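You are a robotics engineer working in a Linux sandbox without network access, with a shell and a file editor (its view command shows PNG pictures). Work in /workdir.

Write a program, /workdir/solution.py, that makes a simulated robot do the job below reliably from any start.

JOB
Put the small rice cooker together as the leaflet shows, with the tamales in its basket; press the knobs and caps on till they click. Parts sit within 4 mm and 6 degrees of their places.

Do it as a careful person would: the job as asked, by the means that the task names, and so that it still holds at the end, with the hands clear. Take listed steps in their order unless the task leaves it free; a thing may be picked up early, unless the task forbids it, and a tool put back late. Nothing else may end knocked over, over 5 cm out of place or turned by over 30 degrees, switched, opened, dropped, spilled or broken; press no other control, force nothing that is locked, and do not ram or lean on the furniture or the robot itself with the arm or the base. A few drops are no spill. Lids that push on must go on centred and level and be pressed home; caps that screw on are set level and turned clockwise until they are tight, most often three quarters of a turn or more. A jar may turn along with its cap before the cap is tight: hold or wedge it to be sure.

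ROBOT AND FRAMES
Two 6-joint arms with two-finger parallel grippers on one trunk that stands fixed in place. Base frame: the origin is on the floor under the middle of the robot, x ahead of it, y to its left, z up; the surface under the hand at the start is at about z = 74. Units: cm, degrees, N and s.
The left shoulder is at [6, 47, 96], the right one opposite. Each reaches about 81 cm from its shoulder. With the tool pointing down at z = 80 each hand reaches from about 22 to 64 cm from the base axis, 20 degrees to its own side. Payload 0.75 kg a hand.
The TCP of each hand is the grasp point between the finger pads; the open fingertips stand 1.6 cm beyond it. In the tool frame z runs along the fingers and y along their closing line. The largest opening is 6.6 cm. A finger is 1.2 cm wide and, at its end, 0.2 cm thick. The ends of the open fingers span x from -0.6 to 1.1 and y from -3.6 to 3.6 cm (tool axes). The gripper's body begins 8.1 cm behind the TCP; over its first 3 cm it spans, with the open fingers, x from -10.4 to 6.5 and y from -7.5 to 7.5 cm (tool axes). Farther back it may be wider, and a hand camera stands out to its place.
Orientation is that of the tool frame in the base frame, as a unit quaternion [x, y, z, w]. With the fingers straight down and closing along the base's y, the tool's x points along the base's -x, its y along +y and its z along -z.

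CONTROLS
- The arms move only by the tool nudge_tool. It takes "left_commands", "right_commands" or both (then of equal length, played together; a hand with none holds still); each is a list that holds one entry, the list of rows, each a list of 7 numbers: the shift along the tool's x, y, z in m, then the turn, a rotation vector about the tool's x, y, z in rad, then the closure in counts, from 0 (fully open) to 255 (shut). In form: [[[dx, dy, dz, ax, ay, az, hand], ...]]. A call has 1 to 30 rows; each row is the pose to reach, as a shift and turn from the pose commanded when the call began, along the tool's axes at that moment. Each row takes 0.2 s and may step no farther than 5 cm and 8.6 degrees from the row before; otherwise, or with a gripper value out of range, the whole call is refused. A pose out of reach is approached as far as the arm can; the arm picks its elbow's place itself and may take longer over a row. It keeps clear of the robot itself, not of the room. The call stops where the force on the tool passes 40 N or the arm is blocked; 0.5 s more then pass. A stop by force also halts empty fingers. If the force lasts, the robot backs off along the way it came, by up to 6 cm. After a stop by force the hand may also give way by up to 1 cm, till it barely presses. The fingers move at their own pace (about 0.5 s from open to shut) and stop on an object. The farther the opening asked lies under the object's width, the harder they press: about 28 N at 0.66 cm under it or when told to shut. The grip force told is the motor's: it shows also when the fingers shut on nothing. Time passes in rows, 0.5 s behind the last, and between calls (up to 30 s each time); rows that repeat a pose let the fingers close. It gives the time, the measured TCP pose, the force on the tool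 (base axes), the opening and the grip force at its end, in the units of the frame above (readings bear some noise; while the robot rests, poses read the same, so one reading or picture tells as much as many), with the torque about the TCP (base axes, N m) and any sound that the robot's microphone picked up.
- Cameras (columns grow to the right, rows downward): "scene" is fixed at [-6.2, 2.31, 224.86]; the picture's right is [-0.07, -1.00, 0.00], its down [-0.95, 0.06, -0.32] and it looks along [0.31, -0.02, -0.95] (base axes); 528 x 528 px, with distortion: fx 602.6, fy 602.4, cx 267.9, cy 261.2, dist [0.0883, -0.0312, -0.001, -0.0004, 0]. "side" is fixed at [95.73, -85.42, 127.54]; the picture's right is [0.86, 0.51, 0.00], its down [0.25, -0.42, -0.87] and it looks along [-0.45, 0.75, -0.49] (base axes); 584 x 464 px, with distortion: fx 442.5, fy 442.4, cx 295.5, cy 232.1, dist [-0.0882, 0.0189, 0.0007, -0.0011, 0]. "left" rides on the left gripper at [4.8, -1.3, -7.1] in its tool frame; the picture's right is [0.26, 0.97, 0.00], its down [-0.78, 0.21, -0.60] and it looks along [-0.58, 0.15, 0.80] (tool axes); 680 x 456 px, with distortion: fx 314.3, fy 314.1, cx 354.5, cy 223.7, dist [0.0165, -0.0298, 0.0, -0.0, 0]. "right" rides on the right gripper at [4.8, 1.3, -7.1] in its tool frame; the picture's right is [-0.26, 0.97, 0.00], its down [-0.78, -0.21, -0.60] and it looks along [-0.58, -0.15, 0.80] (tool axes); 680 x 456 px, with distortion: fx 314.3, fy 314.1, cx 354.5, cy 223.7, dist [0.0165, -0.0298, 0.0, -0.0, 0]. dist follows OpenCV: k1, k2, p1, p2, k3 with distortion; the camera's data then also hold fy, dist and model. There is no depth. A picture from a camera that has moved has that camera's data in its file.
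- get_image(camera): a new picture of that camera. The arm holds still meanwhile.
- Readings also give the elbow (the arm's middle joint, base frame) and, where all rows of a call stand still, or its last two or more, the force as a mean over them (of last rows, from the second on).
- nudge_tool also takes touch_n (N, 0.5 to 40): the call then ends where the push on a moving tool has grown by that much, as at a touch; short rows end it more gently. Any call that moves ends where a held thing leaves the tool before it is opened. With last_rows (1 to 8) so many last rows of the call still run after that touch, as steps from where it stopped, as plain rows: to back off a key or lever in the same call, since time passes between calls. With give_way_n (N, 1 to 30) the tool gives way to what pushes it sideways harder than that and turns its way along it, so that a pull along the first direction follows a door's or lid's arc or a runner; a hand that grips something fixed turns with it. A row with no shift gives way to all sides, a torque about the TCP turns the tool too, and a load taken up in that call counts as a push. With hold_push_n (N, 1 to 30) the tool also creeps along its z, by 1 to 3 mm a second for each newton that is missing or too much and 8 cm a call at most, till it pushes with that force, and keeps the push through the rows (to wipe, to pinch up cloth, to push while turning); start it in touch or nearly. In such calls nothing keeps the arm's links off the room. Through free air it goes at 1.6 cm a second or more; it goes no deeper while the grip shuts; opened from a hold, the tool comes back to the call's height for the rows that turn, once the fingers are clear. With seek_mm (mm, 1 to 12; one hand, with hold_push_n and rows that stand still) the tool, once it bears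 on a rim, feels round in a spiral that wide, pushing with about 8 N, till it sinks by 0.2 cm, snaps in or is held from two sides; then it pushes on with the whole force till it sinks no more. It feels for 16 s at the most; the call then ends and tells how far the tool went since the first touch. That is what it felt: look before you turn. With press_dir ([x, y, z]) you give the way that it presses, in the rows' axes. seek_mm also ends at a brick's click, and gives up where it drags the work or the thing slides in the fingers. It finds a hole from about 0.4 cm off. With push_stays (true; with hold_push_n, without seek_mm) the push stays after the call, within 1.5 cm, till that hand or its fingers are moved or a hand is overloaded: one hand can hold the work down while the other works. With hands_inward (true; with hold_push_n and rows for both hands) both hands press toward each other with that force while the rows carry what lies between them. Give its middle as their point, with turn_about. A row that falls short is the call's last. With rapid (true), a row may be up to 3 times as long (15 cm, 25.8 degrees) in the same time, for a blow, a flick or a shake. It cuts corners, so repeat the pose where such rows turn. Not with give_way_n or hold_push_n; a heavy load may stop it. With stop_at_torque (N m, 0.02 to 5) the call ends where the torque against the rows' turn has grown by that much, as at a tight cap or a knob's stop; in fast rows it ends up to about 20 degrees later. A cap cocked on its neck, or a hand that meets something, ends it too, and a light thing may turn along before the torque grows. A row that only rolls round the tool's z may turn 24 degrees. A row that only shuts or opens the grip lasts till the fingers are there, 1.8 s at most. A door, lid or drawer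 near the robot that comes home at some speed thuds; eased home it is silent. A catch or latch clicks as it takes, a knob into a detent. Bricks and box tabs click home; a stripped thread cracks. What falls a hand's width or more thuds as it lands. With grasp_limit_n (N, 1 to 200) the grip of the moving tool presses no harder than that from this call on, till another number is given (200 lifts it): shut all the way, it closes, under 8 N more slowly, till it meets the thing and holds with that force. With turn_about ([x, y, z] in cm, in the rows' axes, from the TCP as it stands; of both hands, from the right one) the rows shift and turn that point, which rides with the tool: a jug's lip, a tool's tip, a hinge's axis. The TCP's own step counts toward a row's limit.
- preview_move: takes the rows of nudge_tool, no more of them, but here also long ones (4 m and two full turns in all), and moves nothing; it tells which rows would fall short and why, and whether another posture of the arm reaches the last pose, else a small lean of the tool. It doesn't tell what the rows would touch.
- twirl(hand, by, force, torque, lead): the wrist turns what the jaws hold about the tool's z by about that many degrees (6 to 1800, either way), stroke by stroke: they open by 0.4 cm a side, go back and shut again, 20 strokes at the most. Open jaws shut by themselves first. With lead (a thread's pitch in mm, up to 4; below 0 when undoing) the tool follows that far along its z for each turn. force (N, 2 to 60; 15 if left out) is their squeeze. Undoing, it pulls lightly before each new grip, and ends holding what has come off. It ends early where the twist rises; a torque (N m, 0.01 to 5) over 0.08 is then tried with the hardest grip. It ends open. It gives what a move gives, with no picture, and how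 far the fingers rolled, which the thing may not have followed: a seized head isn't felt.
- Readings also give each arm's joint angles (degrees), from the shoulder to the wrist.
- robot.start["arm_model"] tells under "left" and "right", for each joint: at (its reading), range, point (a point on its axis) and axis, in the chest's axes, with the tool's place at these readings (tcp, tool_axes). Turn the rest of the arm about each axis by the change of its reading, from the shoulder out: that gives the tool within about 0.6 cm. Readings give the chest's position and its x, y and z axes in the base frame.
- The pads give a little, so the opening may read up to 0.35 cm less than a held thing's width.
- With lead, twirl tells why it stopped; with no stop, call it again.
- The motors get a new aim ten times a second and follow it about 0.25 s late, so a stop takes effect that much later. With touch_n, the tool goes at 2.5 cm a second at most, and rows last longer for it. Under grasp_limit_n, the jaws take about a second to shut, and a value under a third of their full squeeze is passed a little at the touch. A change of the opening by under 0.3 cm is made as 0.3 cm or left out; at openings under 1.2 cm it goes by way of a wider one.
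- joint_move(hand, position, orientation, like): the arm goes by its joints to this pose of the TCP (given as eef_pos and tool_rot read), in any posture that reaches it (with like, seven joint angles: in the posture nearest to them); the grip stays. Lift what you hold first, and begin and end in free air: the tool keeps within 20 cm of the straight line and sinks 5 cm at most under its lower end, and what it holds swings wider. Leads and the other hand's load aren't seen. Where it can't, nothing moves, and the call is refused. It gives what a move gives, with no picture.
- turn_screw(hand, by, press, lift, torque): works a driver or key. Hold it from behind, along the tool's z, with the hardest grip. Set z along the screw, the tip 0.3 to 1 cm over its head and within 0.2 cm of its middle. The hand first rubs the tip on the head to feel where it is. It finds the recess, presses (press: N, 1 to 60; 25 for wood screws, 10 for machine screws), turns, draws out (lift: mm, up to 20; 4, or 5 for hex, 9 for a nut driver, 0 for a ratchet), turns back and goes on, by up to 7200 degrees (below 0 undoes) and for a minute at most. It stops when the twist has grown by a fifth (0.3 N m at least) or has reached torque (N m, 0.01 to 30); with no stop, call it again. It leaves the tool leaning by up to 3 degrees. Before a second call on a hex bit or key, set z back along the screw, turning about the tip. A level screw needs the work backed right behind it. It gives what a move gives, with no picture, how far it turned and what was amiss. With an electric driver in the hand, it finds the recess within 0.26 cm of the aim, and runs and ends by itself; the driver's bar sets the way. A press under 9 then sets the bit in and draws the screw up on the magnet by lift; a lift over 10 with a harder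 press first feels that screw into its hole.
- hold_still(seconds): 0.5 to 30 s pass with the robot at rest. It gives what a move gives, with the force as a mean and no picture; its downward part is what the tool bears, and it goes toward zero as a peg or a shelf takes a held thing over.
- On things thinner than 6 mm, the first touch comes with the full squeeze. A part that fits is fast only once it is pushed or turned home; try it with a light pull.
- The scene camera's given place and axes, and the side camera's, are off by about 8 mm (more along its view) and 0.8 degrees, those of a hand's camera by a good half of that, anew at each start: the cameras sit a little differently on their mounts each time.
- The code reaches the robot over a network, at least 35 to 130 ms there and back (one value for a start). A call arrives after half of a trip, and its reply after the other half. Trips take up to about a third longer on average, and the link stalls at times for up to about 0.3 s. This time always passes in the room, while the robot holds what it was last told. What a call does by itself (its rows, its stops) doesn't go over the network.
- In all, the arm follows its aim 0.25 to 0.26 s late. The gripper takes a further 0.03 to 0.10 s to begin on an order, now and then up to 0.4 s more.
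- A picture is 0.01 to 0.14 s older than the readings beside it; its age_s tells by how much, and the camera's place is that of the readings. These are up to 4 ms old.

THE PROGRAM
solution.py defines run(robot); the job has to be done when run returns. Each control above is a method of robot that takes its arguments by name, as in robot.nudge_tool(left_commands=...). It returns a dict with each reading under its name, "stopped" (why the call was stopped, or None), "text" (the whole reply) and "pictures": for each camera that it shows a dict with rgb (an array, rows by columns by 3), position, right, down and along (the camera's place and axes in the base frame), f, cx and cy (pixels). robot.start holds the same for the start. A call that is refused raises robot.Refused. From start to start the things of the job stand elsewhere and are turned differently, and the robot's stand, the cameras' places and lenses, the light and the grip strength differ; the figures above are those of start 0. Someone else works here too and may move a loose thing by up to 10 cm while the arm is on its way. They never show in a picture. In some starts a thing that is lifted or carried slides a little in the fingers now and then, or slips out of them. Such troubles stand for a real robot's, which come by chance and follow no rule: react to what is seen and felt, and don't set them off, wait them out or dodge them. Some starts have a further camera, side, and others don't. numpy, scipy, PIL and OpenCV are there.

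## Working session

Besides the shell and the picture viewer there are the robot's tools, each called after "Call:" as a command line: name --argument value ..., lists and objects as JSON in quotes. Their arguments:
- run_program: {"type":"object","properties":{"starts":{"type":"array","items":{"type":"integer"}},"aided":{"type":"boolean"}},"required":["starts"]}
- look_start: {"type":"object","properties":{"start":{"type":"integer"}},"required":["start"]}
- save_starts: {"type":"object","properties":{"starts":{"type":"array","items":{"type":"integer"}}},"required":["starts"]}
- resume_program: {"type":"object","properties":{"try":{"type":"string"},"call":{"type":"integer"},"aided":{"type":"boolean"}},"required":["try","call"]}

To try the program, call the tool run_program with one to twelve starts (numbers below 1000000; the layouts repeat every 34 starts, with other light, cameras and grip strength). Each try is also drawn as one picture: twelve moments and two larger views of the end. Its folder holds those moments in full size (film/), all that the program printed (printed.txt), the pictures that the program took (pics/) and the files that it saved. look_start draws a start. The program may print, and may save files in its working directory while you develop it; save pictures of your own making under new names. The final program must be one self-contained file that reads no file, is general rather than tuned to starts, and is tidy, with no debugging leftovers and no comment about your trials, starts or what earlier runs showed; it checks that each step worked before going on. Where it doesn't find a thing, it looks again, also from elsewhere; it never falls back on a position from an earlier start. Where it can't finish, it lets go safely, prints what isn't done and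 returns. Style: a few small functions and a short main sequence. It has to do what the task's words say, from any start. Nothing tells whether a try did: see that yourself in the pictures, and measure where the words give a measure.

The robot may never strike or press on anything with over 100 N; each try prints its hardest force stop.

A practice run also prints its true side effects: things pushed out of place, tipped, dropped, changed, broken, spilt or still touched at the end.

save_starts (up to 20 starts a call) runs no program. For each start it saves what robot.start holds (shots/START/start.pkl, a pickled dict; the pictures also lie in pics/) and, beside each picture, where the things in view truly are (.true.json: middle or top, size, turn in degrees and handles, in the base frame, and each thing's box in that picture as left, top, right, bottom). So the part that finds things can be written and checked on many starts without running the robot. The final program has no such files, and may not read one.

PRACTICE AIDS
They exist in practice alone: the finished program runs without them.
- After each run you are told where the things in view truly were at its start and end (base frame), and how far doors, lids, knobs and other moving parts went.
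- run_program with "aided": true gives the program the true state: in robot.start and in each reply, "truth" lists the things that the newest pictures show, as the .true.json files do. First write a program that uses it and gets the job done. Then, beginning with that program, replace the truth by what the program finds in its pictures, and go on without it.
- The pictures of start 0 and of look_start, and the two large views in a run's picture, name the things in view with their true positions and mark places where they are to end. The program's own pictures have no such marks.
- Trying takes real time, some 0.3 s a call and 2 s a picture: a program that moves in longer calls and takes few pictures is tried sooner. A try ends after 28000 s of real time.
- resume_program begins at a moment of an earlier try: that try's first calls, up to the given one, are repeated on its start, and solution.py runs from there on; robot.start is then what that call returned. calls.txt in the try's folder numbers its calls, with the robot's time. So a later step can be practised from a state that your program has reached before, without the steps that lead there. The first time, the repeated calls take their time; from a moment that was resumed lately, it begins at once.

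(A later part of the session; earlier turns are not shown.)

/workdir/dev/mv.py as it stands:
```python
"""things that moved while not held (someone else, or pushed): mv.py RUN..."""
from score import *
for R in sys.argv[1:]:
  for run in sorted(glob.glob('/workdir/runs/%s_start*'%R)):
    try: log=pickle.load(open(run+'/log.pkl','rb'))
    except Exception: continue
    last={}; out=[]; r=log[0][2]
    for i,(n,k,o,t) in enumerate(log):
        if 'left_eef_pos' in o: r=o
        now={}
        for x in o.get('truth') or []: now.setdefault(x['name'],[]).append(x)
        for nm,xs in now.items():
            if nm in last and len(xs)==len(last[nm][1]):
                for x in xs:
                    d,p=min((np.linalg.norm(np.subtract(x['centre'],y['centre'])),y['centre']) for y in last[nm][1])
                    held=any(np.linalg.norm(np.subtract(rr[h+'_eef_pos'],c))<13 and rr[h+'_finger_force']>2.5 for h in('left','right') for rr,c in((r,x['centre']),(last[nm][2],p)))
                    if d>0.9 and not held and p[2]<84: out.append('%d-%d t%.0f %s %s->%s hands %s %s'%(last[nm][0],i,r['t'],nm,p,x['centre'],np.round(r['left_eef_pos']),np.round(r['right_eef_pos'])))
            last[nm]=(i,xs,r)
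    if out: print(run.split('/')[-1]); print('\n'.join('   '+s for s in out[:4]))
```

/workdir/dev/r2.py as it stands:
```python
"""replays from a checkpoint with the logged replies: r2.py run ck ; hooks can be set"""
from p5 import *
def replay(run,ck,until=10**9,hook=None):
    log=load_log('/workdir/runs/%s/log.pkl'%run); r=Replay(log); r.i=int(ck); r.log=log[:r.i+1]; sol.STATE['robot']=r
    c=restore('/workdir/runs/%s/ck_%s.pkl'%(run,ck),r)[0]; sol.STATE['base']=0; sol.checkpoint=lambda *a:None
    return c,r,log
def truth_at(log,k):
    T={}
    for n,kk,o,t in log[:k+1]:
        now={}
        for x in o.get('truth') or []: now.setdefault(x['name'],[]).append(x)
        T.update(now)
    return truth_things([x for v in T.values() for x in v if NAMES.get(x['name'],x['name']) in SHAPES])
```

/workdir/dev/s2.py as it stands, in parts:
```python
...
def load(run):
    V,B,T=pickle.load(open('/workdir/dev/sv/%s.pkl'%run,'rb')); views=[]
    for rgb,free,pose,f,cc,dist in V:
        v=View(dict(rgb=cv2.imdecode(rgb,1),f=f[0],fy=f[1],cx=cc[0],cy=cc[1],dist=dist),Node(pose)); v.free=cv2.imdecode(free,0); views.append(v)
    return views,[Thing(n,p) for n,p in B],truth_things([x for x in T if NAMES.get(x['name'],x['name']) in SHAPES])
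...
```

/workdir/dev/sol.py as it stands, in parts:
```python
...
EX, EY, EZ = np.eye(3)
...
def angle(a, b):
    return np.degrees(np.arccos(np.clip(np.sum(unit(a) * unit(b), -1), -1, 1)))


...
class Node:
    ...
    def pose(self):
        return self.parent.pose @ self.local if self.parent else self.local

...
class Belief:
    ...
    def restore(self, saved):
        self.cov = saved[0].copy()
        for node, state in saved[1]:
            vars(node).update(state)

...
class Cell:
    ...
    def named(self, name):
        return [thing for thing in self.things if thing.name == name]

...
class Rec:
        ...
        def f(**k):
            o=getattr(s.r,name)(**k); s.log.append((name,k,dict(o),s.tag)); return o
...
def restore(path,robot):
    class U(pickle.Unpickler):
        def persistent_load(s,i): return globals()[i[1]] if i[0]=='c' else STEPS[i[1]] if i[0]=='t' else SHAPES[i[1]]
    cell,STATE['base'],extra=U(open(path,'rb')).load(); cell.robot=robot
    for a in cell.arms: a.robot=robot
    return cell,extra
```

View /workdir/v/p.jpg

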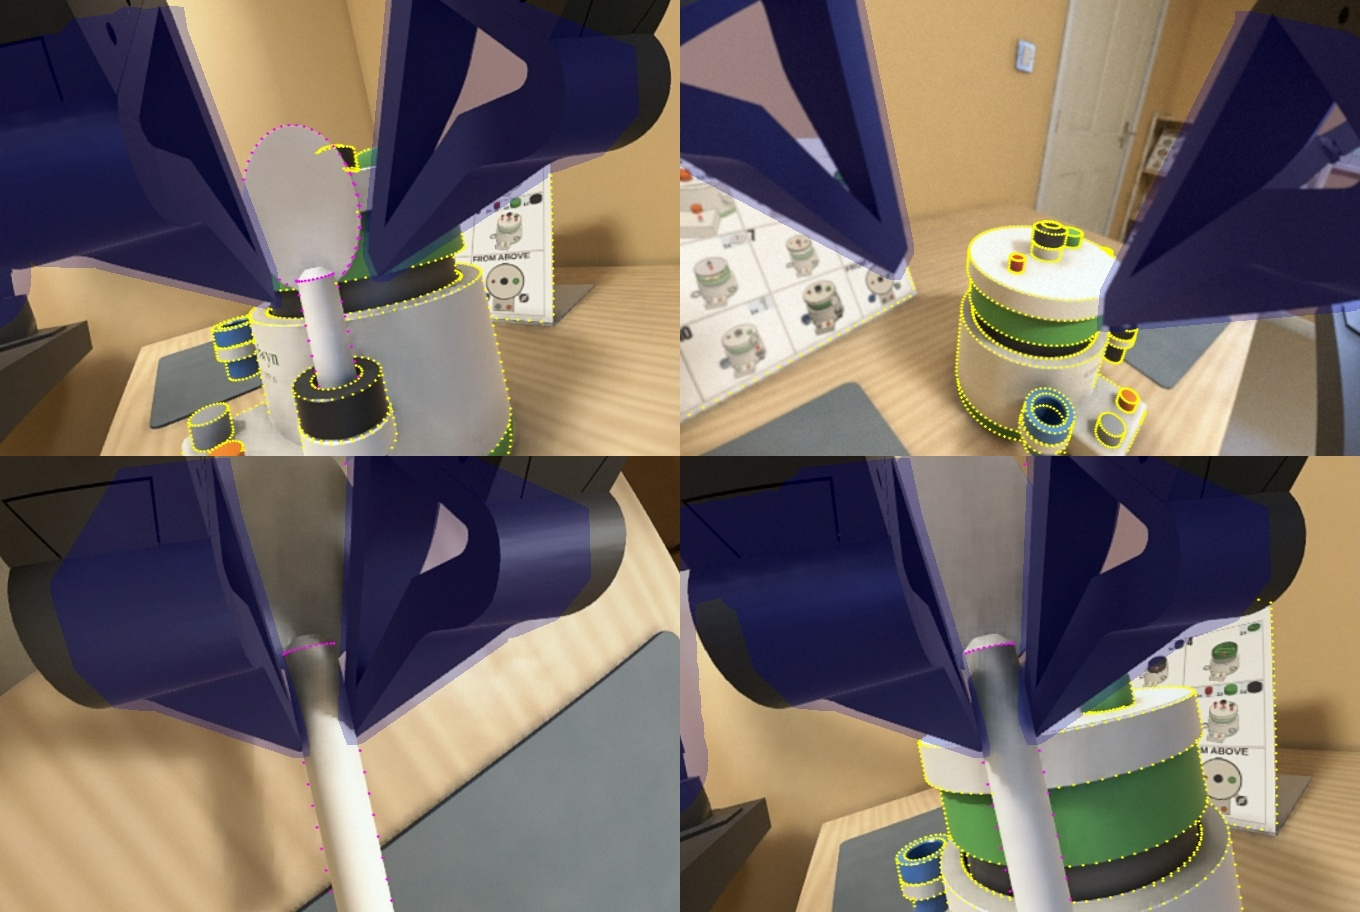

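```bash
cd /workdir/dev && python mv.py 019; python - <<'EOF'
from r2 import *
import glob
log=pickle.load(open('/workdir/runs/019_start6/log.pkl','rb'))
for ck in sorted(int(f.split('ck_')[1][:-4]) for f in glob.glob('/workdir/runs/019_start6/ck_*'))[:8]:
    c=restore('/workdir/runs/019_start6/ck_%d.pkl'%ck,None)[0]; t=c.named('outer lid')[0]; b=c.named('body')[0]
    tr=[x for n,k,o,_ in log[:ck+1] for x in o.get('truth') or [] if x['name']=='outer lid'][-1]
    print(ck,t.pose[:3,3],angle(t.pose[:3,2],EZ).round(1),tr['centre'],tr['tilt'],'cam',c.overhead.pose[:3,3],c.overhead.pose[:3,2]*100)
EOF
cat p3.py | head -40; cat p5.py | head -30
```

```text
019_start18
   426-427 t614 vent cap [76.3, -33.1, 74.8]->[70.5, -26.6, 74.8] hands [ 22.  28. 106.] [ 72. -31.  79.]
019_start25
   241-242 t391 tamale [54.1, 35.4, 75.5]->[58.5, 31.5, 75.5] hands [55. 35. 82.] [ 22. -28. 106.]
019_start26
   38-39 t84 timer knob [30.1, -10.9, 74.9]->[30.6, -16.4, 74.9] hands [ 22.  28. 106.] [ 30. -13.  81.]
019_start27
   126-127 t208 steamer basket [59.5, -19.2, 76.9]->[55.6, -25.0, 76.9] hands [ 22.  28. 106.] [ 50. -20.  83.]
019_start6
   93-94 t204 outer lid [40.0, 40.4, 76.4]->[40.2, 37.4, 76.4] hands [42. 51. 79.] [ 22. -28. 106.]
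37 [40.41 40.79 74.22] 0.3 [40.0, 40.4, 76.4] 0 cam [ 13.83  -2.66 198.97] [ 22.98  -2.41 -97.29]
59 [40.43 40.95 74.27] 0.3 [40.0, 40.4, 76.4] 0 cam [ 13.88  -2.57 198.99] [ 22.96  -2.35 -97.3 ]
66 [40.4  40.94 74.29] 0.3 [40.0, 40.4, 76.4] 0 cam [ 13.8   -2.55 199.01] [ 22.94  -2.38 -97.3 ]
91 [40.4  40.95 74.3 ] 0.3 [40.0, 40.4, 76.4] 0 cam [ 13.83  -2.56 199.01] [ 22.93  -2.36 -97.31]
116 [40.38 40.93 74.28] 0.3 [40.2, 37.4, 76.4] 0 cam [ 13.83  -2.59 199.  ] [ 22.92  -2.36 -97.31]
151 [40.42 40.95 74.3 ] 0.3 [40.2, 37.4, 76.4] 0 cam [ 13.85  -2.6  198.99] [ 22.92  -2.35 -97.31]
162 [40.58 37.86 74.22] 0.5 [40.2, 37.4, 76.4] 0 cam [ 13.86  -2.61 198.99] [ 22.92  -2.35 -97.31]
195 [40.53 37.86 74.21] 0.5 [40.2, 37.4, 76.4] 0 cam [ 13.86  -2.61 198.98] [ 22.93  -2.34 -97.31]
"""offline: plans and routes on the true layouts, with an ideal arm"""
from p1 import *
import sol
sol.note=lambda *a:None
sol.check=sol.checkpoint=lambda *a:None
def mats_of(i):
    import glob,os
    for f in sorted(glob.glob('runs/01[56]*/ck_37.pkl')):
        if int(f.split('start')[1].split('/')[0])%34==i:
            import sol
            return restore(f,None)[0].mats
    return np.zeros(table_grid(1).shape[:2],bool)
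def ideal_cell(i):
    c=Cell(R); c.things=things_of(i)
    for t in c.things:
        if t.tilt>45:
            st=stances(t.name)[1]; t.local=upright((*t.raw['centre'][:2],t.raw['foot_top_z'][0]),LIE.get((i,t.name),0))@st.pose
    c.things.append(Thing('leaflet',frame((max(67,c.named('body')[0].pose[0,3]+18),22,74),turn(EY,28.6))))
    for n in KINDS:
        while n not in FIXTURES and len(c.named(n))<1+2*(n=='tamale'): print(i,'missing',n); c.things.append(Thing(n,upright((30,-50+5*len(c.things)%100,74))))
    taken=np.vstack([apply(t.pose,t.shape.corners)[:,:2] for t in c.things]); c.bounds=np.array([taken.min(0),taken.max(0)]).clip((24,-58),(72,58))
    c.mats=mats_of(i)
    for a in c.arms:
        a.joints.read=spot(a,*REST); a.reply=dict(a.reply)
        def go(path,pace=1,a=a): a.joints.read=path[-1]; a.n=getattr(a,'n',0)+1
        def fingers(o,a=a,**k): a.reply[a.name+'_opening']=o if o>0 else HOLDS[c.want].width
        a.go=go; a.set_fingers=fingers; a.push=lambda f,a=a:setattr(a,'clicked',True)
    c.view=lambda *a:None; c.track=lambda *a:.7; c.refresh=lambda *a:None; c.search=lambda t:c.lost.discard(t)
    return c
LIE={(14,'paddle'):-105,(27,'paddle'):-109,(26,'paddle'):-116,(15,'paddle'):-52,(32,'paddle'):8,(25,'float valve'):-21}
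sol.see_cooker=lambda *a:None
def sim(i):
    c=ideal_cell(i); out=[]; t0=time.time()
    def pk(cell,part,m):
        c.want=part.name; out.append('%s:%s%.1f%s'%(part.name[:2]+part.name[-1],m.arm.name[0].upper(),m.cost,'' if m.final else '>(%d,%d,%d)'%(*m.target[:2,3],heading(m.target[:3,0])))); PICK(cell,part,m)
    sol.reach_for=pk; sol.note=lambda *a:out.append('(%s)'%a[1]) if a[0]=='TROUBLE' else out.append('[%s]'%str(a[1:])) if a[0]=='stand' else None
    try: assemble(c)
    except Trouble as e: out.append('FAIL')
    out=[o for k,o in enumerate(out) if o not in out[:k]]
    print(i,c.named('body')[0].pose[:2,3].round(),' '.join(o for o in out if not(o[-1].isdigit() and ':' in o and float(o.split(':')[1][1:])<2.5+2.5*(o[:2]=='ta'))),'%.0fs'%(time.time()-t0),flush=True)
"""why a plan fails, from a checkpoint: p5.py run ck name"""
from off import *
import sol
def load_ck(run,ck):
    log=load_log('/workdir/runs/%s/log.pkl'%run); r=Stub(log); r.log=[0]; sol.STATE['robot']=r
    return restore('/workdir/runs/%s/ck_%s.pkl'%(run,ck),r)[0],log
def why(c,part):
    name=part.name; G,_=grasps(name); print(name,part.pose[:3,3])
    for a in c.arms:
        T=part.pose@G; ok=np.isfinite(strain(a.solve(T))+strain(a.solve(shifted(T,2*EZ))))&(T[:,2,2]<-.2)
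        if not ok.any(): print('  ',a.name,'no IK'); continue
        cen,r=a.balls(a.solve(T[ok]),HOLDS[name].width+HOLDS[name].room); r-=.2*(r<.3); fl=min(lowest(name,part.pose),74.4)
        g=np.array([gaps(cen,r,[],fl)]+[gaps(cen,r,[t],0) for t in c.things]); b=g.min(0).argmax()
        print('  ',a.name,ok.sum(),'best',g[:,b].min().round(2),(['room']+[t.name for t in c.things])[g[:,b].argmin()],'az',heading(T[ok][b,:3,2]).round(),'tilt',angle(T[ok][b,:3,2],-EZ).round(),'direct',np.isfinite(grasp_costs(a,name,part.pose,G,2,c.others(part))).sum())
if __name__=='__main__':
    c,log=load_ck(sys.argv[1],sys.argv[2]); step=STEPS[int(sys.argv[2])]
    for t in c.things: print(t.name,t.pose[:3,3].round(1),angle(t.pose[:3,2],EZ).round(),end='; ')
    print()
    for p in c.named(step.name):
        if p.parent is None: why(c,p)
    G,_=grasps(step.name)
    for a in c.arms: print('place',a.name,min((x+grasp_costs(a,step.name,seat(c.things,step)@v,G,step.clear+HOVER,c.things)).min() for v,x in variants(step)))
```

```bash
cd /workdir; wc -l src/*
```

```text
    80 src/a_geometry.py
   189 src/b_shapes.py
   142 src/c_vision.py
   158 src/d_belief.py
   204 src/e_arm.py
   191 src/f_find.py
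   154 src/g_plan.py
   255 src/h_cell.py
   665 src/i_job.py
  2038 total
```

```bash
cd /workdir; cat src/a_geometry.py src/b_shapes.py
```

```text
"""Assembles the small rice cooker. Units are cm, degrees and N; poses are 4 x 4 matrices."""
import contextlib
import functools
import itertools
from collections import Counter, namedtuple

import cv2
import numpy as np
from scipy.sparse.csgraph import dijkstra
from scipy.spatial.transform import Rotation

# ---------------------------------------------------------------- geometry

EX, EY, EZ = np.eye(3)
TABLE = 74.0


class Trouble(Exception):
    """A step did not work out."""


def unit(v):
    return v / np.maximum(np.linalg.norm(v, axis=-1, keepdims=True), 1e-9)


def frame(position=(0, 0, 0), rotation=np.eye(3)):
    pose = np.zeros(np.broadcast_shapes(np.shape(position)[:-1], np.shape(rotation)[:-2]) + (4, 4))
    pose[..., :3, :3], pose[..., :3, 3], pose[..., 3, 3] = rotation, position, 1
    return pose


def inv(pose):
    return np.linalg.inv(pose)


def apply(pose, points):
    """The points in the pose's parent frame; a stack of poses gives a stack of results."""
    origin = pose[:3, 3] if pose.ndim == 2 else pose[..., None, :3, 3]
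    return np.asarray(points, float) @ np.swapaxes(pose[..., :3, :3], -1, -2) + origin


def turn(axis, degrees):
    """Rotation matrices about a unit axis."""
    a = np.radians(degrees)[..., None, None]
    cross = np.cross(np.eye(3), axis)
    return np.eye(3) + np.sin(a) * cross + (1 - np.cos(a)) * (cross @ cross)


def upright(position, yaw=0.0):
    return frame(position, turn(EZ, yaw))


def angle(a, b):
    return np.degrees(np.arccos(np.clip(np.sum(unit(a) * unit(b), -1), -1, 1)))


def heading(v):
    return np.degrees(np.arctan2(v[..., 1], v[..., 0]))


def wrap(degrees, period=360):
    return (degrees + period / 2) % period - period / 2


def shifted(pose, by):
    return frame(pose[..., :3, 3] + by, pose[..., :3, :3])


def twisted(pose, twist):
    """The pose after a shift and a turn (rad) about its own origin, both in its parent's axes."""
    return frame(pose[:3, 3] + twist[:3], Rotation.from_rotvec(twist[3:]).as_matrix() @ pose[:3, :3])


def twist_between(a, b):
    return np.r_[b[:3, 3] - a[:3, 3], Rotation.from_matrix(b[:3, :3] @ a[:3, :3].T).as_rotvec()]


def spread(position, degrees):
    """Standard deviations of a twist, from numbers or triples."""
    return np.r_[np.broadcast_to(position, 3), np.radians(np.broadcast_to(degrees, 3))]
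# ---------------------------------------------------------------- shapes

class Shape:
    """A union of tubes and boxes, with samples along the edges that a camera can see."""

    def __init__(self):
        self.tubes, self.boxes, self.edges = [], [], np.zeros((0, 12))

    def edge(self, points, tangents, normals, rounding, swing=45, crease=0.5):
        """Edge samples: the surface normal swings by +-swing about `normals`, round `points`."""
        columns = np.broadcast_arrays(points, tangents, normals, [rounding, np.radians(swing), crease])
        self.edges = np.vstack([self.edges, np.hstack(columns)])
        return self

    def line(self, a, b, count, normal, rounding=0.0, swing=0, crease=1):
        return self.edge(np.linspace(a, b, count + 2)[1:-1], unit(np.subtract(b, a)), normal, rounding, swing, crease)

    def rim(self, radius, z, out, up, rounding=0.08, at=(0, 0), crease=0.5):
        radial = turn(EZ, np.arange(0, 360, 12 if radius < 3 else 4)) @ EX
        points = radial * (radius - out * rounding) + [*at, z - up * rounding]
        return self.edge(points, np.cross(EZ, radial), unit(out * radial + up * EZ), rounding,
                         45 if out and up else 90, crease)

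    def tube(self, radius, z0, z1, bore=0, at=(0, 0), rounding=0.08, rims=True):
        self.tubes.append((*at, z0, z1, radius, bore, 0.06 + 0.3 * rounding))
        self.line((*at, z0), (*at, z1), int(np.clip(3 * (z1 - z0), 1, 14)), EX, radius, 180, 0)
        if rims:
            self.rim(radius, z0, 1, -1, rounding, at).rim(radius, z1, 1, 1, rounding, at)
        if rims and bore:
            self.rim(bore, z1, -1, 1, rounding, at)
        return self

    def box(self, centre, half, rounding):
        self.boxes.append((*centre, *half, 0.06 + 0.45 * rounding))
        core = np.array(half) - rounding
        for i, along in enumerate(np.eye(3)):
            u, v = np.roll(along, 1), np.roll(along, 2)
            for side in (u + v, u - v, v - u, -u - v):
                self.line(centre + (side - along) * core, centre + (side + along) * core, min(int(4 * half[i]) + 1, 14),
                          unit(side), rounding, 45, 0.3 * (rounding < 0.5))
        return self

    def outline(self, eye):
        """Points, tangents, outward normals and weights of the edges that face the eye."""
        p, t, m = self.edges[:, :3], self.edges[:, 3:6], self.edges[:, 6:9]
        rounding, swing, crease = self.edges[:, 9:].T
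        sight = eye - p
        sight -= np.sum(sight * t, 1)[:, None] * t
        sine = np.minimum(rounding / (np.linalg.norm(sight, axis=1) + 1e-6), 1)[:, None]
        sight = unit(sight)
        aside = np.sqrt(1 - sine ** 2) * np.cross(t, sight)
        normals = np.array([sine * sight + aside, sine * sight - aside, m])
        weight = 1.0 * (np.sum(normals * m, 2) >= np.cos(swing))
        weight[2] = crease * (np.sum(sight * m, 1) > np.sin(swing))
        k, i = np.nonzero(weight)
        return p[i] + rounding[i, None] * normals[k, i], t[i], normals[k, i], weight[k, i]

    def hides(self, points, eye):
        """Which of the points this shape hides from the eye."""
        ray = eye - points
        ray[np.abs(ray) < 1e-9] = 1e-9
        hidden = np.zeros(len(points), bool)
        for x, y, z0, z1, radius, bore, slack in self.tubes:
            span = np.sort((np.array([[z0 + slack], [z1 - slack]]) - points[:, 2]) / ray[:, 2], 0).clip(0, 1)
            start, way = points[:, :2] - (x, y), ray[:, :2]
            nearest = np.clip(-np.sum(start * way, 1) / np.sum(way * way, 1), *span)
            r = np.linalg.norm(start + np.array([nearest, *span])[..., None] * way, axis=2)
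            hidden |= (span[1] > span[0]) & (r[0] < radius - slack) & (r[1:].max(0) > bore + slack * (bore > 0))
        for box in np.array(self.boxes):
            half = box[3:6] - box[6]
            span = np.sort([(box[:3] - half - points) / ray, (box[:3] + half - points) / ray], 0)
            hidden |= span[0].max(1).clip(0) < span[1].min(1).clip(None, 1)
        return hidden

    def hulls(self):
        """The corner points of each convex piece."""
        ring, corners = turn(EZ, np.arange(0, 360, 20)) @ EX, np.array(list(itertools.product((-1, 1), repeat=3)))
        return ([np.vstack([ring * radius + [x, y, z] for z in (z0, z1)]) for x, y, z0, z1, radius, *_ in self.tubes]
                + [box[:3] + corners * box[3:6] for box in np.array(self.boxes)])

    def corners(self):
        return np.vstack(self.hulls())

    def skin(self):
        """Centres and radii of small balls along the edges."""
        edges = self.edges[self.edges[:, 9] < 1][::2]
        return edges[:, :3], edges[:, 9]

    def distance(self, points):
        """Signed distance of the points from the shape; narrow bores count as filled."""
        best = np.full(len(points), np.inf)
        gaps = [np.abs(points - box[:3]) - box[3:6] for box in np.array(self.boxes)]
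        for x, y, z0, z1, radius, bore, _ in self.tubes:
            r = np.hypot(points[:, 0] - x, points[:, 1] - y)
            across = np.maximum(r - radius, bore - r) if bore > 3 else r - radius
            gaps.append(np.c_[across, np.maximum(z0 - points[:, 2], points[:, 2] - z1)])
        for gap in gaps:
            best = np.minimum(best, np.linalg.norm(gap.clip(0), axis=1) + gap.max(1).clip(None, 0))
        return best


def body_shape():
    """Origin under the axis; x to the right as seen from the console, y to the back."""
    shape = Shape().tube(9.2, 1.7, 11.5, 7.85, rims=False).tube(8.87, 0, 3.3, rims=False)
    shape.rim(9.19, 11.53, 1, 1, 0.02, crease=0.2).rim(7.86, 11.5, -1, 1, 0.05, crease=0).rim(7.85, 11.35, 1, 1, 0.01)
    shape.rim(9.2, 1.7, 1, -1, 0.3).rim(8.87, 0, 1, -1, 0.05).box((0, -10.5, 2.02), (5.0, 4.5, 2.02), 0.6)
    for x in (-2.6, 2.6):
        shape.tube(0.4, 4.0, 4.9, at=(x, -12.9), rounding=0.05)
    return shape.tube(2.37, 7.25, 8.4, 1.87, (-9.3, -8.4), 0.06).tube(2.06, 7.25, 8.4, 1.57, (9.3, -8.4), 0.06)


def pot_shape():
    shape = Shape().tube(7.55, 0, 9.4, 7.3, rims=False).rim(7.5, 0.05, 1, -1, 0.3).rim(7.44, 9.44, 0, 1, 0.1)
    shape.tubes.append((0, 0, 0, 0.3, 7.5, 0, 0.08))
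    return shape


def basket_shape():
    shape = Shape().tube(8.38, 0.82, 5.0, 8.12, rims=False).tube(8.2, 0.6, 1.2, rims=False)
    for y, half in ((2.12, 4.95), (-2.12, 4.95), (6.36, 3.5), (-6.36, 3.5)):
        shape.box((0, y, 1.435), (half, 0.18, 0.235), 0.02)
    return shape.rim(8.38, 0.83, 1, -1).rim(8.245, 5.0, 0, 1, 0.125).rim(8.1, 1.22, -1, 1, 0.01)


def outer_lid_shape():
    shape = Shape().tube(8.94, 0.03, 2.4, rounding=0.15).tube(1.7, 2.4, 4.0, 0.9)
    return shape.tube(1.0, 2.4, 3.6, 0.57, (5.5, 0)).rim(0.5, 2.4, -1, 1, 0.02, (-5.5, 0), 1)


def tamale_shape():
    shape = Shape().box((0, 0, 1.14), (4.0, 1.39, 1.14), 0.74)
    for corner in np.array(list(itertools.product((-1, 1), repeat=3))):
        tangents = turn(unit(corner), np.arange(0, 180, 15)) @ unit(np.cross(corner, EZ))
        shape.edge(corner * [3.26, 0.65, 0.4] + 1.14 * EZ, tangents, unit(corner), 0.74, 40, 0)
    return shape


def paddle_shape():
    shape = Shape().tube(0.9, 0, 10.2)
    shape.boxes += [(0, 0, 13.3, 2.4, 0.3, 1.9, 0.15), (0, 0, 13.3, 1.3, 0.3, 3.55, 0.15)]
    radial = turn(EY, np.arange(-150, 151, 7.5)) @ EZ
    outward = unit(radial / [2.6, 1, 3.7])
    for face in (EY, -EY):
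        shape.edge(radial * [2.55, 0, 3.65] + 13.3 * EZ + 0.25 * face, np.cross(EY, outward), unit(outward + face), 0.05)
    return shape


def leaflet_shape():
    """The sheet, with the room that its stand takes behind it."""
    shape, corners = Shape(), np.array([(0, -21.1, 0), (0, 21.1, 0), (0, 21.1, 30), (0, -21.1, 30)])
    shape.boxes.append((7, 0, 15, 7, 22.3, 15, 0.15))
    for a, b in zip(corners, np.roll(corners, 1, 0)):
        shape.line(a, b, 30, unit(a + b - 30 * EZ), 0.01, 90, 0)
    return shape


def finger_edges(opening):
    """The sharp edges of both fingers in the tool frame."""
    shape, tip, heel = Shape(), (0.88, 0, 1.64), (-0.12, 0, 1.64)
    for side in (1, -1):
        for a, b, count in ((tip, heel, 6), (heel, (-2.12, 0.55, -4), 20), ((0.88, 0.2, 1.64), (1.72, 1.97, -2.5), 20)):
            a, b = (np.add(p, opening / 2 * EY) * [1, side, 1] for p in (a, b))
            shape.line(a, b, count, unit([4.8, 0, -7.1] - a))
    return shape


def finger_hulls(opening):
    """Corner points of the convex pieces of both fingers in the tool frame."""
    blade = [(x, y, 1.64) for x in (-0.12, 0.88) for y in (0, 0.2)]
    blade += [(1.95, 0.5, -3.6), (1.9, 2.35, -3.3), (-2.55, 0.65, -5.2), (-2.55, 2.5, -5.2)]
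    knuckle = [(x, y, z) for y in (0.55, 2.5) for x, z in ((1.9, -3.4), (2.4, -4.2), (2.45, -5), (1.9, -5.6), (-2.5, -5.2))]
    return [np.add(piece, opening / 2 * EY) * [1, side, 1] for side in (1, -1) for piece in (blade, knuckle)]


SHAPES = {
    "body": body_shape(), "pot": pot_shape(), "basket": basket_shape(), "outer lid": outer_lid_shape(),
    "inner lid": Shape().tube(8.42, 0.77, 0.98, rounding=0.05).tube(0.8, 1.0, 4.2).tube(0.53, 4.2, 5.2),
    "drip cup": Shape().tube(2.29, 3.18, 4.8, 1.65).tube(1.68, 0, 3.18),
    "paddle holder": Shape().tube(1.99, 4.45, 6.1, 1.13).tube(1.42, 0, 4.45),
    "float valve": Shape().tube(0.79, 1.22, 2.7).tube(0.4, 0, 1.22, rounding=0.04),
    "lid knob": Shape().tube(1.9, 0, 1.79).rim(1.05, 2.2, 1, 1, 0.02),
    "vent cap": Shape().tube(1.45, 0, 1.7, rounding=0.12),
    "timer knob": Shape().tube(1.35, 0, 1.8, rounding=0.12),
    "button cap": Shape().tube(1.05, 0, 1.6, rounding=0.12),
    "tamale": tamale_shape(), "paddle": paddle_shape(), "leaflet": leaflet_shape(),
    "paddle socket": Shape().tube(1.5, 0, 3.45, 0.92), "valve socket": Shape().tube(1.02, 0, 1.0, 0.45),
}
```

```bash
cd /workdir; cat src/c_vision.py src/d_belief.py
```

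```text
# ---------------------------------------------------------------- pictures

GAMMA = 2.2
WOOD = (188, 154, 114)
BLUER = np.float32([-0.15, -0.32, 0.94])


def table_grid(cell, low=(22, -68), high=(84, 68)):
    x, y = np.meshgrid(np.arange(low[0], high[0], cell), np.arange(low[1], high[1], cell))
    return np.dstack([x, y, np.full_like(x, TABLE + 0.2, float)])


def sample(image, pixels):
    flat = np.float32(pixels).reshape(len(pixels), -1, 2)
    values = cv2.remap(image, flat, None, cv2.INTER_LINEAR, borderMode=cv2.BORDER_REPLICATE)
    return values.reshape(pixels.shape[:-1] + image.shape[2:])


def slopes(rgb):
    """Fine and coarse slopes in linear light, yellow against blue stressed, with gains that even out dark and bright."""
    layers = []
    for blur, boost in ((0.7, 40), (2.5, 100)):
        tone = cv2.GaussianBlur(np.float32(rgb / 255) ** GAMMA, (0, 0), blur)
        level = cv2.blur(tone.mean(2), (3, 3)) ** (1 / GAMMA) + 0.02
        gain = boost / (level + 0.2) / (GAMMA * level ** (GAMMA - 1))
        tone += 2 * (tone @ BLUER)[..., None] * BLUER
        layers.append([cv2.Sobel(tone, cv2.CV_32F, *order, scale=1 / 8) for order in ((1, 0), (0, 1))] + [gain])
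    return layers


def camera_pose(picture):
    axes = np.array([picture["right"], picture["down"], picture["along"]], float).T
    return frame(picture["position"], Rotation.from_matrix(axes).as_matrix())


class View:
    """One picture, with the camera that took it."""

    def __init__(self, picture, camera):
        self.rgb, self.camera, self.pose = picture["rgb"], camera, camera.pose
        self.focal = np.array([picture["f"], picture.get("fy", picture["f"])])
        self.centre = np.array([picture["cx"], picture["cy"]])
        self.dist = np.array(picture.get("dist", np.zeros(5)), float)
        self.free = np.ones(self.rgb.shape[:2], np.uint8)
        self.layers = slopes(self.rgb)

    def without(self, hulls, margin):
        """The picture's free part less the convex hulls of these point sets."""
        covered = np.zeros_like(self.free)
        for points in hulls:
            if np.all((points - self.pose[:3, 3]) @ self.pose[:3, 2] > -1):
                cv2.fillConvexPoly(covered, cv2.convexHull(np.int32(self.project(points).clip(-3000, 3000))), 1)
        return self.free * (1 - cv2.dilate(covered, np.ones((2 * margin + 1,) * 2, np.uint8)))

    def cover(self, centres, radii):
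        """Takes the balls out of the picture's free part."""
        offsets = centres - self.pose[:3, 3]
        depth, distance = offsets @ self.pose[:3, 2], np.linalg.norm(offsets, axis=1)
        ahead = depth > 0.5 * distance
        sizes = (self.focal[0] * radii * distance)[ahead] / depth[ahead] ** 2 + 3
        for pixel, size in zip(self.project(centres[ahead]), sizes):
            cv2.circle(self.free, np.int32(pixel), int(size), 0, -1)

    def fineness(self, thing):
        """How much wider than usual the thing's edges scatter in this picture, because it is near."""
        nearest = np.linalg.norm(apply(thing.pose, thing.shape.corners) - self.pose[:3, 3], axis=1).min()
        return float(np.clip(self.focal[0] / nearest / 22, 1, 2))

    def colours(self):
        """Lightness, redness and blueness of each pixel, as log ratios to those of the wooden table."""
        pixels = self.project(table_grid(1.5).reshape(-1, 3))
        seen = np.float32(sample(self.rgb, np.vstack([pixels[self.shows(pixels)], self.centre])))
        seen = seen[(seen[:, 2] < 0.78 * seen[:, 0]) & (seen[:, 0] > seen[:, 1]) & (seen[:, 0] > 60)]
        log = np.log((self.rgb + np.float32(8)) / (np.median(np.vstack([seen, WOOD]), 0) + 8))
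        return np.float32(np.dstack([log.mean(2), log[..., 0] - log[..., 1], log[..., 2] - log[..., 1]]))

    def project(self, points):
        local = (points - self.pose[:3, 3]) @ self.pose[:3, :3]
        xy = local[..., :2] / np.maximum(local[..., 2:], 0.05)
        x, y = xy[..., :1], xy[..., 1:]
        k1, k2, p1, p2, k3 = self.dist
        r2 = np.minimum(x * x + y * y, 2.2)
        xy = xy * (1 + r2 * (k1 + r2 * (k2 + r2 * k3)) + 2 * p1 * y + 2 * p2 * x) + r2 * [p2, p1]
        return xy * self.focal + self.centre

    def shows(self, pixels):
        size = np.array(self.free.shape[::-1])
        cell = np.clip(pixels, 0, size - 1).astype(int)
        return np.all((pixels > 2) & (pixels < size - 3), -1) & (self.free[cell[..., 1], cell[..., 0]] > 0)

    def edginess(self, pixels, normals, coarse=False):
        """Strength (0..1) of an edge across the normals at pixels (samples, places, 2), and the raw slope."""
        gx, gy, gain = (sample(layer, pixels) for layer in self.layers[int(coarse)])
        nx, ny = normals[:, None, :1], normals[:, None, 1:]
        across = np.linalg.norm(gx * nx + gy * ny, axis=2)
        excess = ((across - 1.5 * np.linalg.norm(gy * nx - gx * ny, axis=2)) * gain - 0.15).clip(0)
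        return excess / (excess + 1.2), across

    def outline(self, thing, others):
        """Points, pixels, outward pixel normals and weights of the thing's visible edges."""
        eye, pose = self.pose[:3, 3], thing.pose
        points, tangents, normals, weight = thing.shape.outline(apply(inv(pose), eye))
        points, ahead, outward = (apply(pose, points + 0.02 * d) for d in (0, tangents, normals))
        pixels = self.project(points)
        keep = self.shows(pixels)
        for other in [thing] + [other for other in others if other is not thing]:
            if keep.any():
                local = inv(other.pose)
                keep[keep] = ~other.shape.hides(apply(local, points[keep]), apply(local, eye))
        points, pixels = points[keep], pixels[keep]
        across = unit(self.project(ahead[keep]) - pixels)[:, ::-1] * [1, -1]
        across *= np.where(np.sum(across * (self.project(outward[keep]) - pixels), 1) < 0, -1, 1)[:, None]
        return points, pixels, across, weight[keep]

    def peaks(self, pixels, normals, reach):
        """Offsets and strengths of the picture's edges along each normal."""
        steps = np.arange(-np.ceil(reach) - 1, np.ceil(reach) + 2)
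        strength, slope = self.edginess(pixels[:, None] + steps[:, None] * normals[:, None], normals)
        before, here, after = slope[:, :-2], slope[:, 1:-1], slope[:, 2:]
        peak = (here > before) & (here >= after)
        offsets = steps[1:-1] + peak * 0.5 * (after - before) / np.maximum(2 * here - before - after, 1e-6)
        return offsets, strength[:, 1:-1] * peak

    def support(self, thing, others, reach=1.5):
        """The share of the thing's visible outline that lies on edges, and how much outline there is."""
        _, pixels, normals, weight = self.outline(thing, others)
        if len(pixels) < 4:
            return 0.0, 0.0
        reach *= self.fineness(thing)
        offsets, strength = self.peaks(pixels, normals, reach)
        return weight @ (strength * (np.abs(offsets) < reach)).max(1) / weight.sum(), weight.sum()

    def best_shift(self, pixels, normals, weight, reach):
        """The shift in pixels that lays an outline best on the picture's edges."""
        pick = np.linspace(0, len(pixels) - 1, min(len(pixels), 200)).astype(int)
        steps = np.linspace(-reach, reach, 51)
        shifts = np.stack(np.meshgrid(steps, steps), -1).reshape(-1, 2)
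        places = pixels[pick, None] + shifts
        strength = np.where(self.shows(places), self.edginess(places, normals[pick], reach > 25)[0], 0.15)
        score = cv2.GaussianBlur((weight[pick] @ strength).reshape(51, 51), (0, 0), 1.0).ravel()
        return shifts[np.argmax(score * (1 - 0.15 * np.sum(shifts ** 2, 1) / reach ** 2))]
# ---------------------------------------------------------------- what is where, and how surely

class Node:
    """A pose relative to a parent node, or to the base frame."""

    def __init__(self, local, parent=None):
        self.local, self.parent = local, parent

    @property
    def pose(self):
        return self.parent.pose @ self.local if self.parent else self.local

    def rides_on(self, node):
        return self is node or bool(self.parent and self.parent.rides_on(node))

    def motions(self):
        """The twists, in the parent's axes, that go with the node's six unknowns."""
        return np.eye(6)

    def correct(self, step):
        self.local = twisted(self.local, step)


class Thing(Node):
    def __init__(self, name, local, parent=None, shape=None):
        super().__init__(local, parent)
        self.name, self.shape = name, shape or SHAPES[name]
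        self.step, self.placings, self.clicked, self.failures = None, 0, False, []


class Belief:
    """A Kalman filter over nodes, fed by fitting outlines to the edges in pictures."""

    def __init__(self):
        self.slots, self.cov, self.random = {}, np.zeros((0, 0)), np.random.default_rng(0)

    def doubt(self, node, deviations, keep=0.0):
        """Makes the node uncertain by six deviations, or by rows of twists; `keep` is the share of the old error that stays."""
        if node not in self.slots:
            self.slots[node] = slice(len(self.cov), len(self.cov) + 6)
            self.cov = np.pad(self.cov, (0, 6))
        slot = self.slots[node]
        self.cov[slot] *= keep
        self.cov[:, slot] *= keep
        twists = np.diag(deviations) if np.ndim(deviations) == 1 else np.array(deviations)
        self.cov[slot, slot] += twists.T @ twists
        return node

    def save(self):
        return self.cov.copy(), [(node, dict(vars(node))) for node in self.slots]

    def restore(self, saved):
        self.cov = saved[0].copy()
        for node, state in saved[1]:
            vars(node).update(state)

    def correct(self, step):
        for node, slot in self.slots.items():
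            node.correct(step[slot])

    def jacobian(self, node):
        """How the node twists about the base frame's origin for each unknown."""
        result = np.zeros((6, len(self.cov)))
        while node:
            if node in self.slots:
                own = np.kron(np.eye(2), node.parent.pose[:3, :3] if node.parent else np.eye(3)) @ node.motions()
                own[:3] += np.cross(node.pose[:3, 3], own[3:].T).T
                result[:, self.slots[node]] = own
            node = node.parent
        return result

    def pixel_jacobian(self, view, thing, points, normals):
        """How far the thing's points move along the pixel normals for each unknown."""
        pixels = view.project(points)
        slope = np.stack([np.sum((view.project(points + 0.01 * d) - pixels) * normals, 1) for d in np.eye(3)], 1) / 0.01
        return np.hstack([slope, np.cross(points, slope)]) @ (self.jacobian(thing) - self.jacobian(view.camera))

    def update(self, jacobian, residual, deviations):
        spreads = jacobian @ self.cov @ jacobian.T + np.diag(np.square(deviations))
        gain = np.linalg.solve(spreads, jacobian @ self.cov).T
        self.correct(gain @ residual)
        self.cov = self.cov - gain @ spreads @ gain.T

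    def level(self, node, height):
        """Takes in that the node stands level on its parent, at this height."""
        residual = np.array([height - node.local[2, 3], node.local[1, 2], -node.local[0, 2]])
        self.update(np.eye(len(self.cov))[self.slots[node]][2:5], residual, spread(0.03, 0.15)[2:5])

    def follow(self, views):
        for view in views:
            if view.camera in self.slots:
                view.pose = view.camera.pose

    def lock(self, view, thing, others):
        """Looks for the thing as widely as it is uncertain, and moves the belief there."""
        self.follow([view])
        points, pixels, normals, weight = view.outline(thing, others)
        if len(points) > 15:
            jacobian = self.pixel_jacobian(view, thing, np.tile(points.mean(0), (2, 1)), np.eye(2))
            reach = min(3 * np.linalg.eigvalsh(jacobian @ self.cov @ jacobian.T).max() ** 0.5, 110)
            if reach > 6:
                self.update(jacobian, view.best_shift(pixels, normals, weight, reach), [1 + 0.04 * reach] * 2)
                self.follow([view])

    def measure(self, views, things, others, reach):
        """For all outline samples: their jacobian, their weight, and the edges (offsets, strengths) within reach."""
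        self.follow(views)
        rows = []
        for view, thing in itertools.product(views, things):
            points, pixels, normals, weight = view.outline(thing, others)
            if len(points) > 3:
                scale = view.focal[0] / np.linalg.norm(points - view.pose[:3, 3], axis=1)
                weight = weight / (1 + weight.sum() / 100) / (1 + (scale / 20) ** 2)
                rows.append((self.pixel_jacobian(view, thing, points, normals), weight, *view.peaks(pixels, normals, reach)))
        return [np.concatenate(column) for column in zip(*rows)]

    def grope(self, views, things, others, reach=30):
        """The step, of very many within the doubt, that lays most of the things' outlines on edges."""
        found = self.measure(views, things, others, reach)
        if not found:
            return 0.0
        jacobian, weight, _, strength = found
        root = np.linalg.cholesky(self.cov)
        left, sizes, right = np.linalg.svd(jacobian @ root, full_matrices=False)
        ways, rows = (left * sizes)[:, :12], np.arange(len(weight))
        nearby = np.lib.stride_tricks.sliding_window_view(np.pad(strength ** 2, ((0, 0), (10, 10))), 19, 1)
        trials = 1.2 * self.random.normal(size=(6000, ways.shape[1]))
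        for width in (4, 3, 2.3, 1.8, 1.4, 1.2):
            profile = (nearby * np.exp(-0.5 * np.square(np.arange(-9, 10) / width))).max(2)
            cells = np.rint(trials @ ways.T).astype(int).clip(-reach - 1, reach + 1) + reach + 1
            score = 400 * profile[rows, cells] @ weight / (weight.sum() + 10) - 0.5 * np.sum(trials ** 2, 1)
            best = trials[np.argsort(-score)[:200]]
            jitter = np.minimum(0.35 * width / (ways.std(0) + 1e-6), 0.5) * self.random.normal(size=(15, *best.shape))
            trials = np.vstack([best, *(best + jitter)])
        return root @ right[:12].T @ best[0]

    def fit(self, views, things, others, reaches=(6, 3, 2), moved=0.0):
        """Lays the things' outlines on the edges that lie within reach (pixels) of them, after a first step."""
        prior = information = np.linalg.inv(self.cov)
        moved = moved + np.zeros(len(prior))
        self.correct(moved)
        for reach in reaches:
            found = self.measure(views, things, others, reach)
            if not found:
                break
            jacobian, weight, offsets, strength = found
            step = np.zeros(len(prior))
            for width in reach * np.array([0.5, 0.45, 0.4, 0.35, 0.3, 0.27]):
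                likely = strength * np.exp(-0.5 * ((offsets - (jacobian @ step)[:, None]) / width) ** 2)
                total = likely.sum(1) + 1e-9
                trust = weight * total / (total + 0.15) / (2 * width ** 2 + 2)
                information = (jacobian.T * trust) @ jacobian + prior
                pull = jacobian.T @ (trust * (likely * offsets).sum(1) / total) - prior @ moved
                step = np.linalg.solve(information, pull)
            self.correct(step)
            moved += step
        self.cov = np.linalg.inv(information)
        self.follow(views)
```

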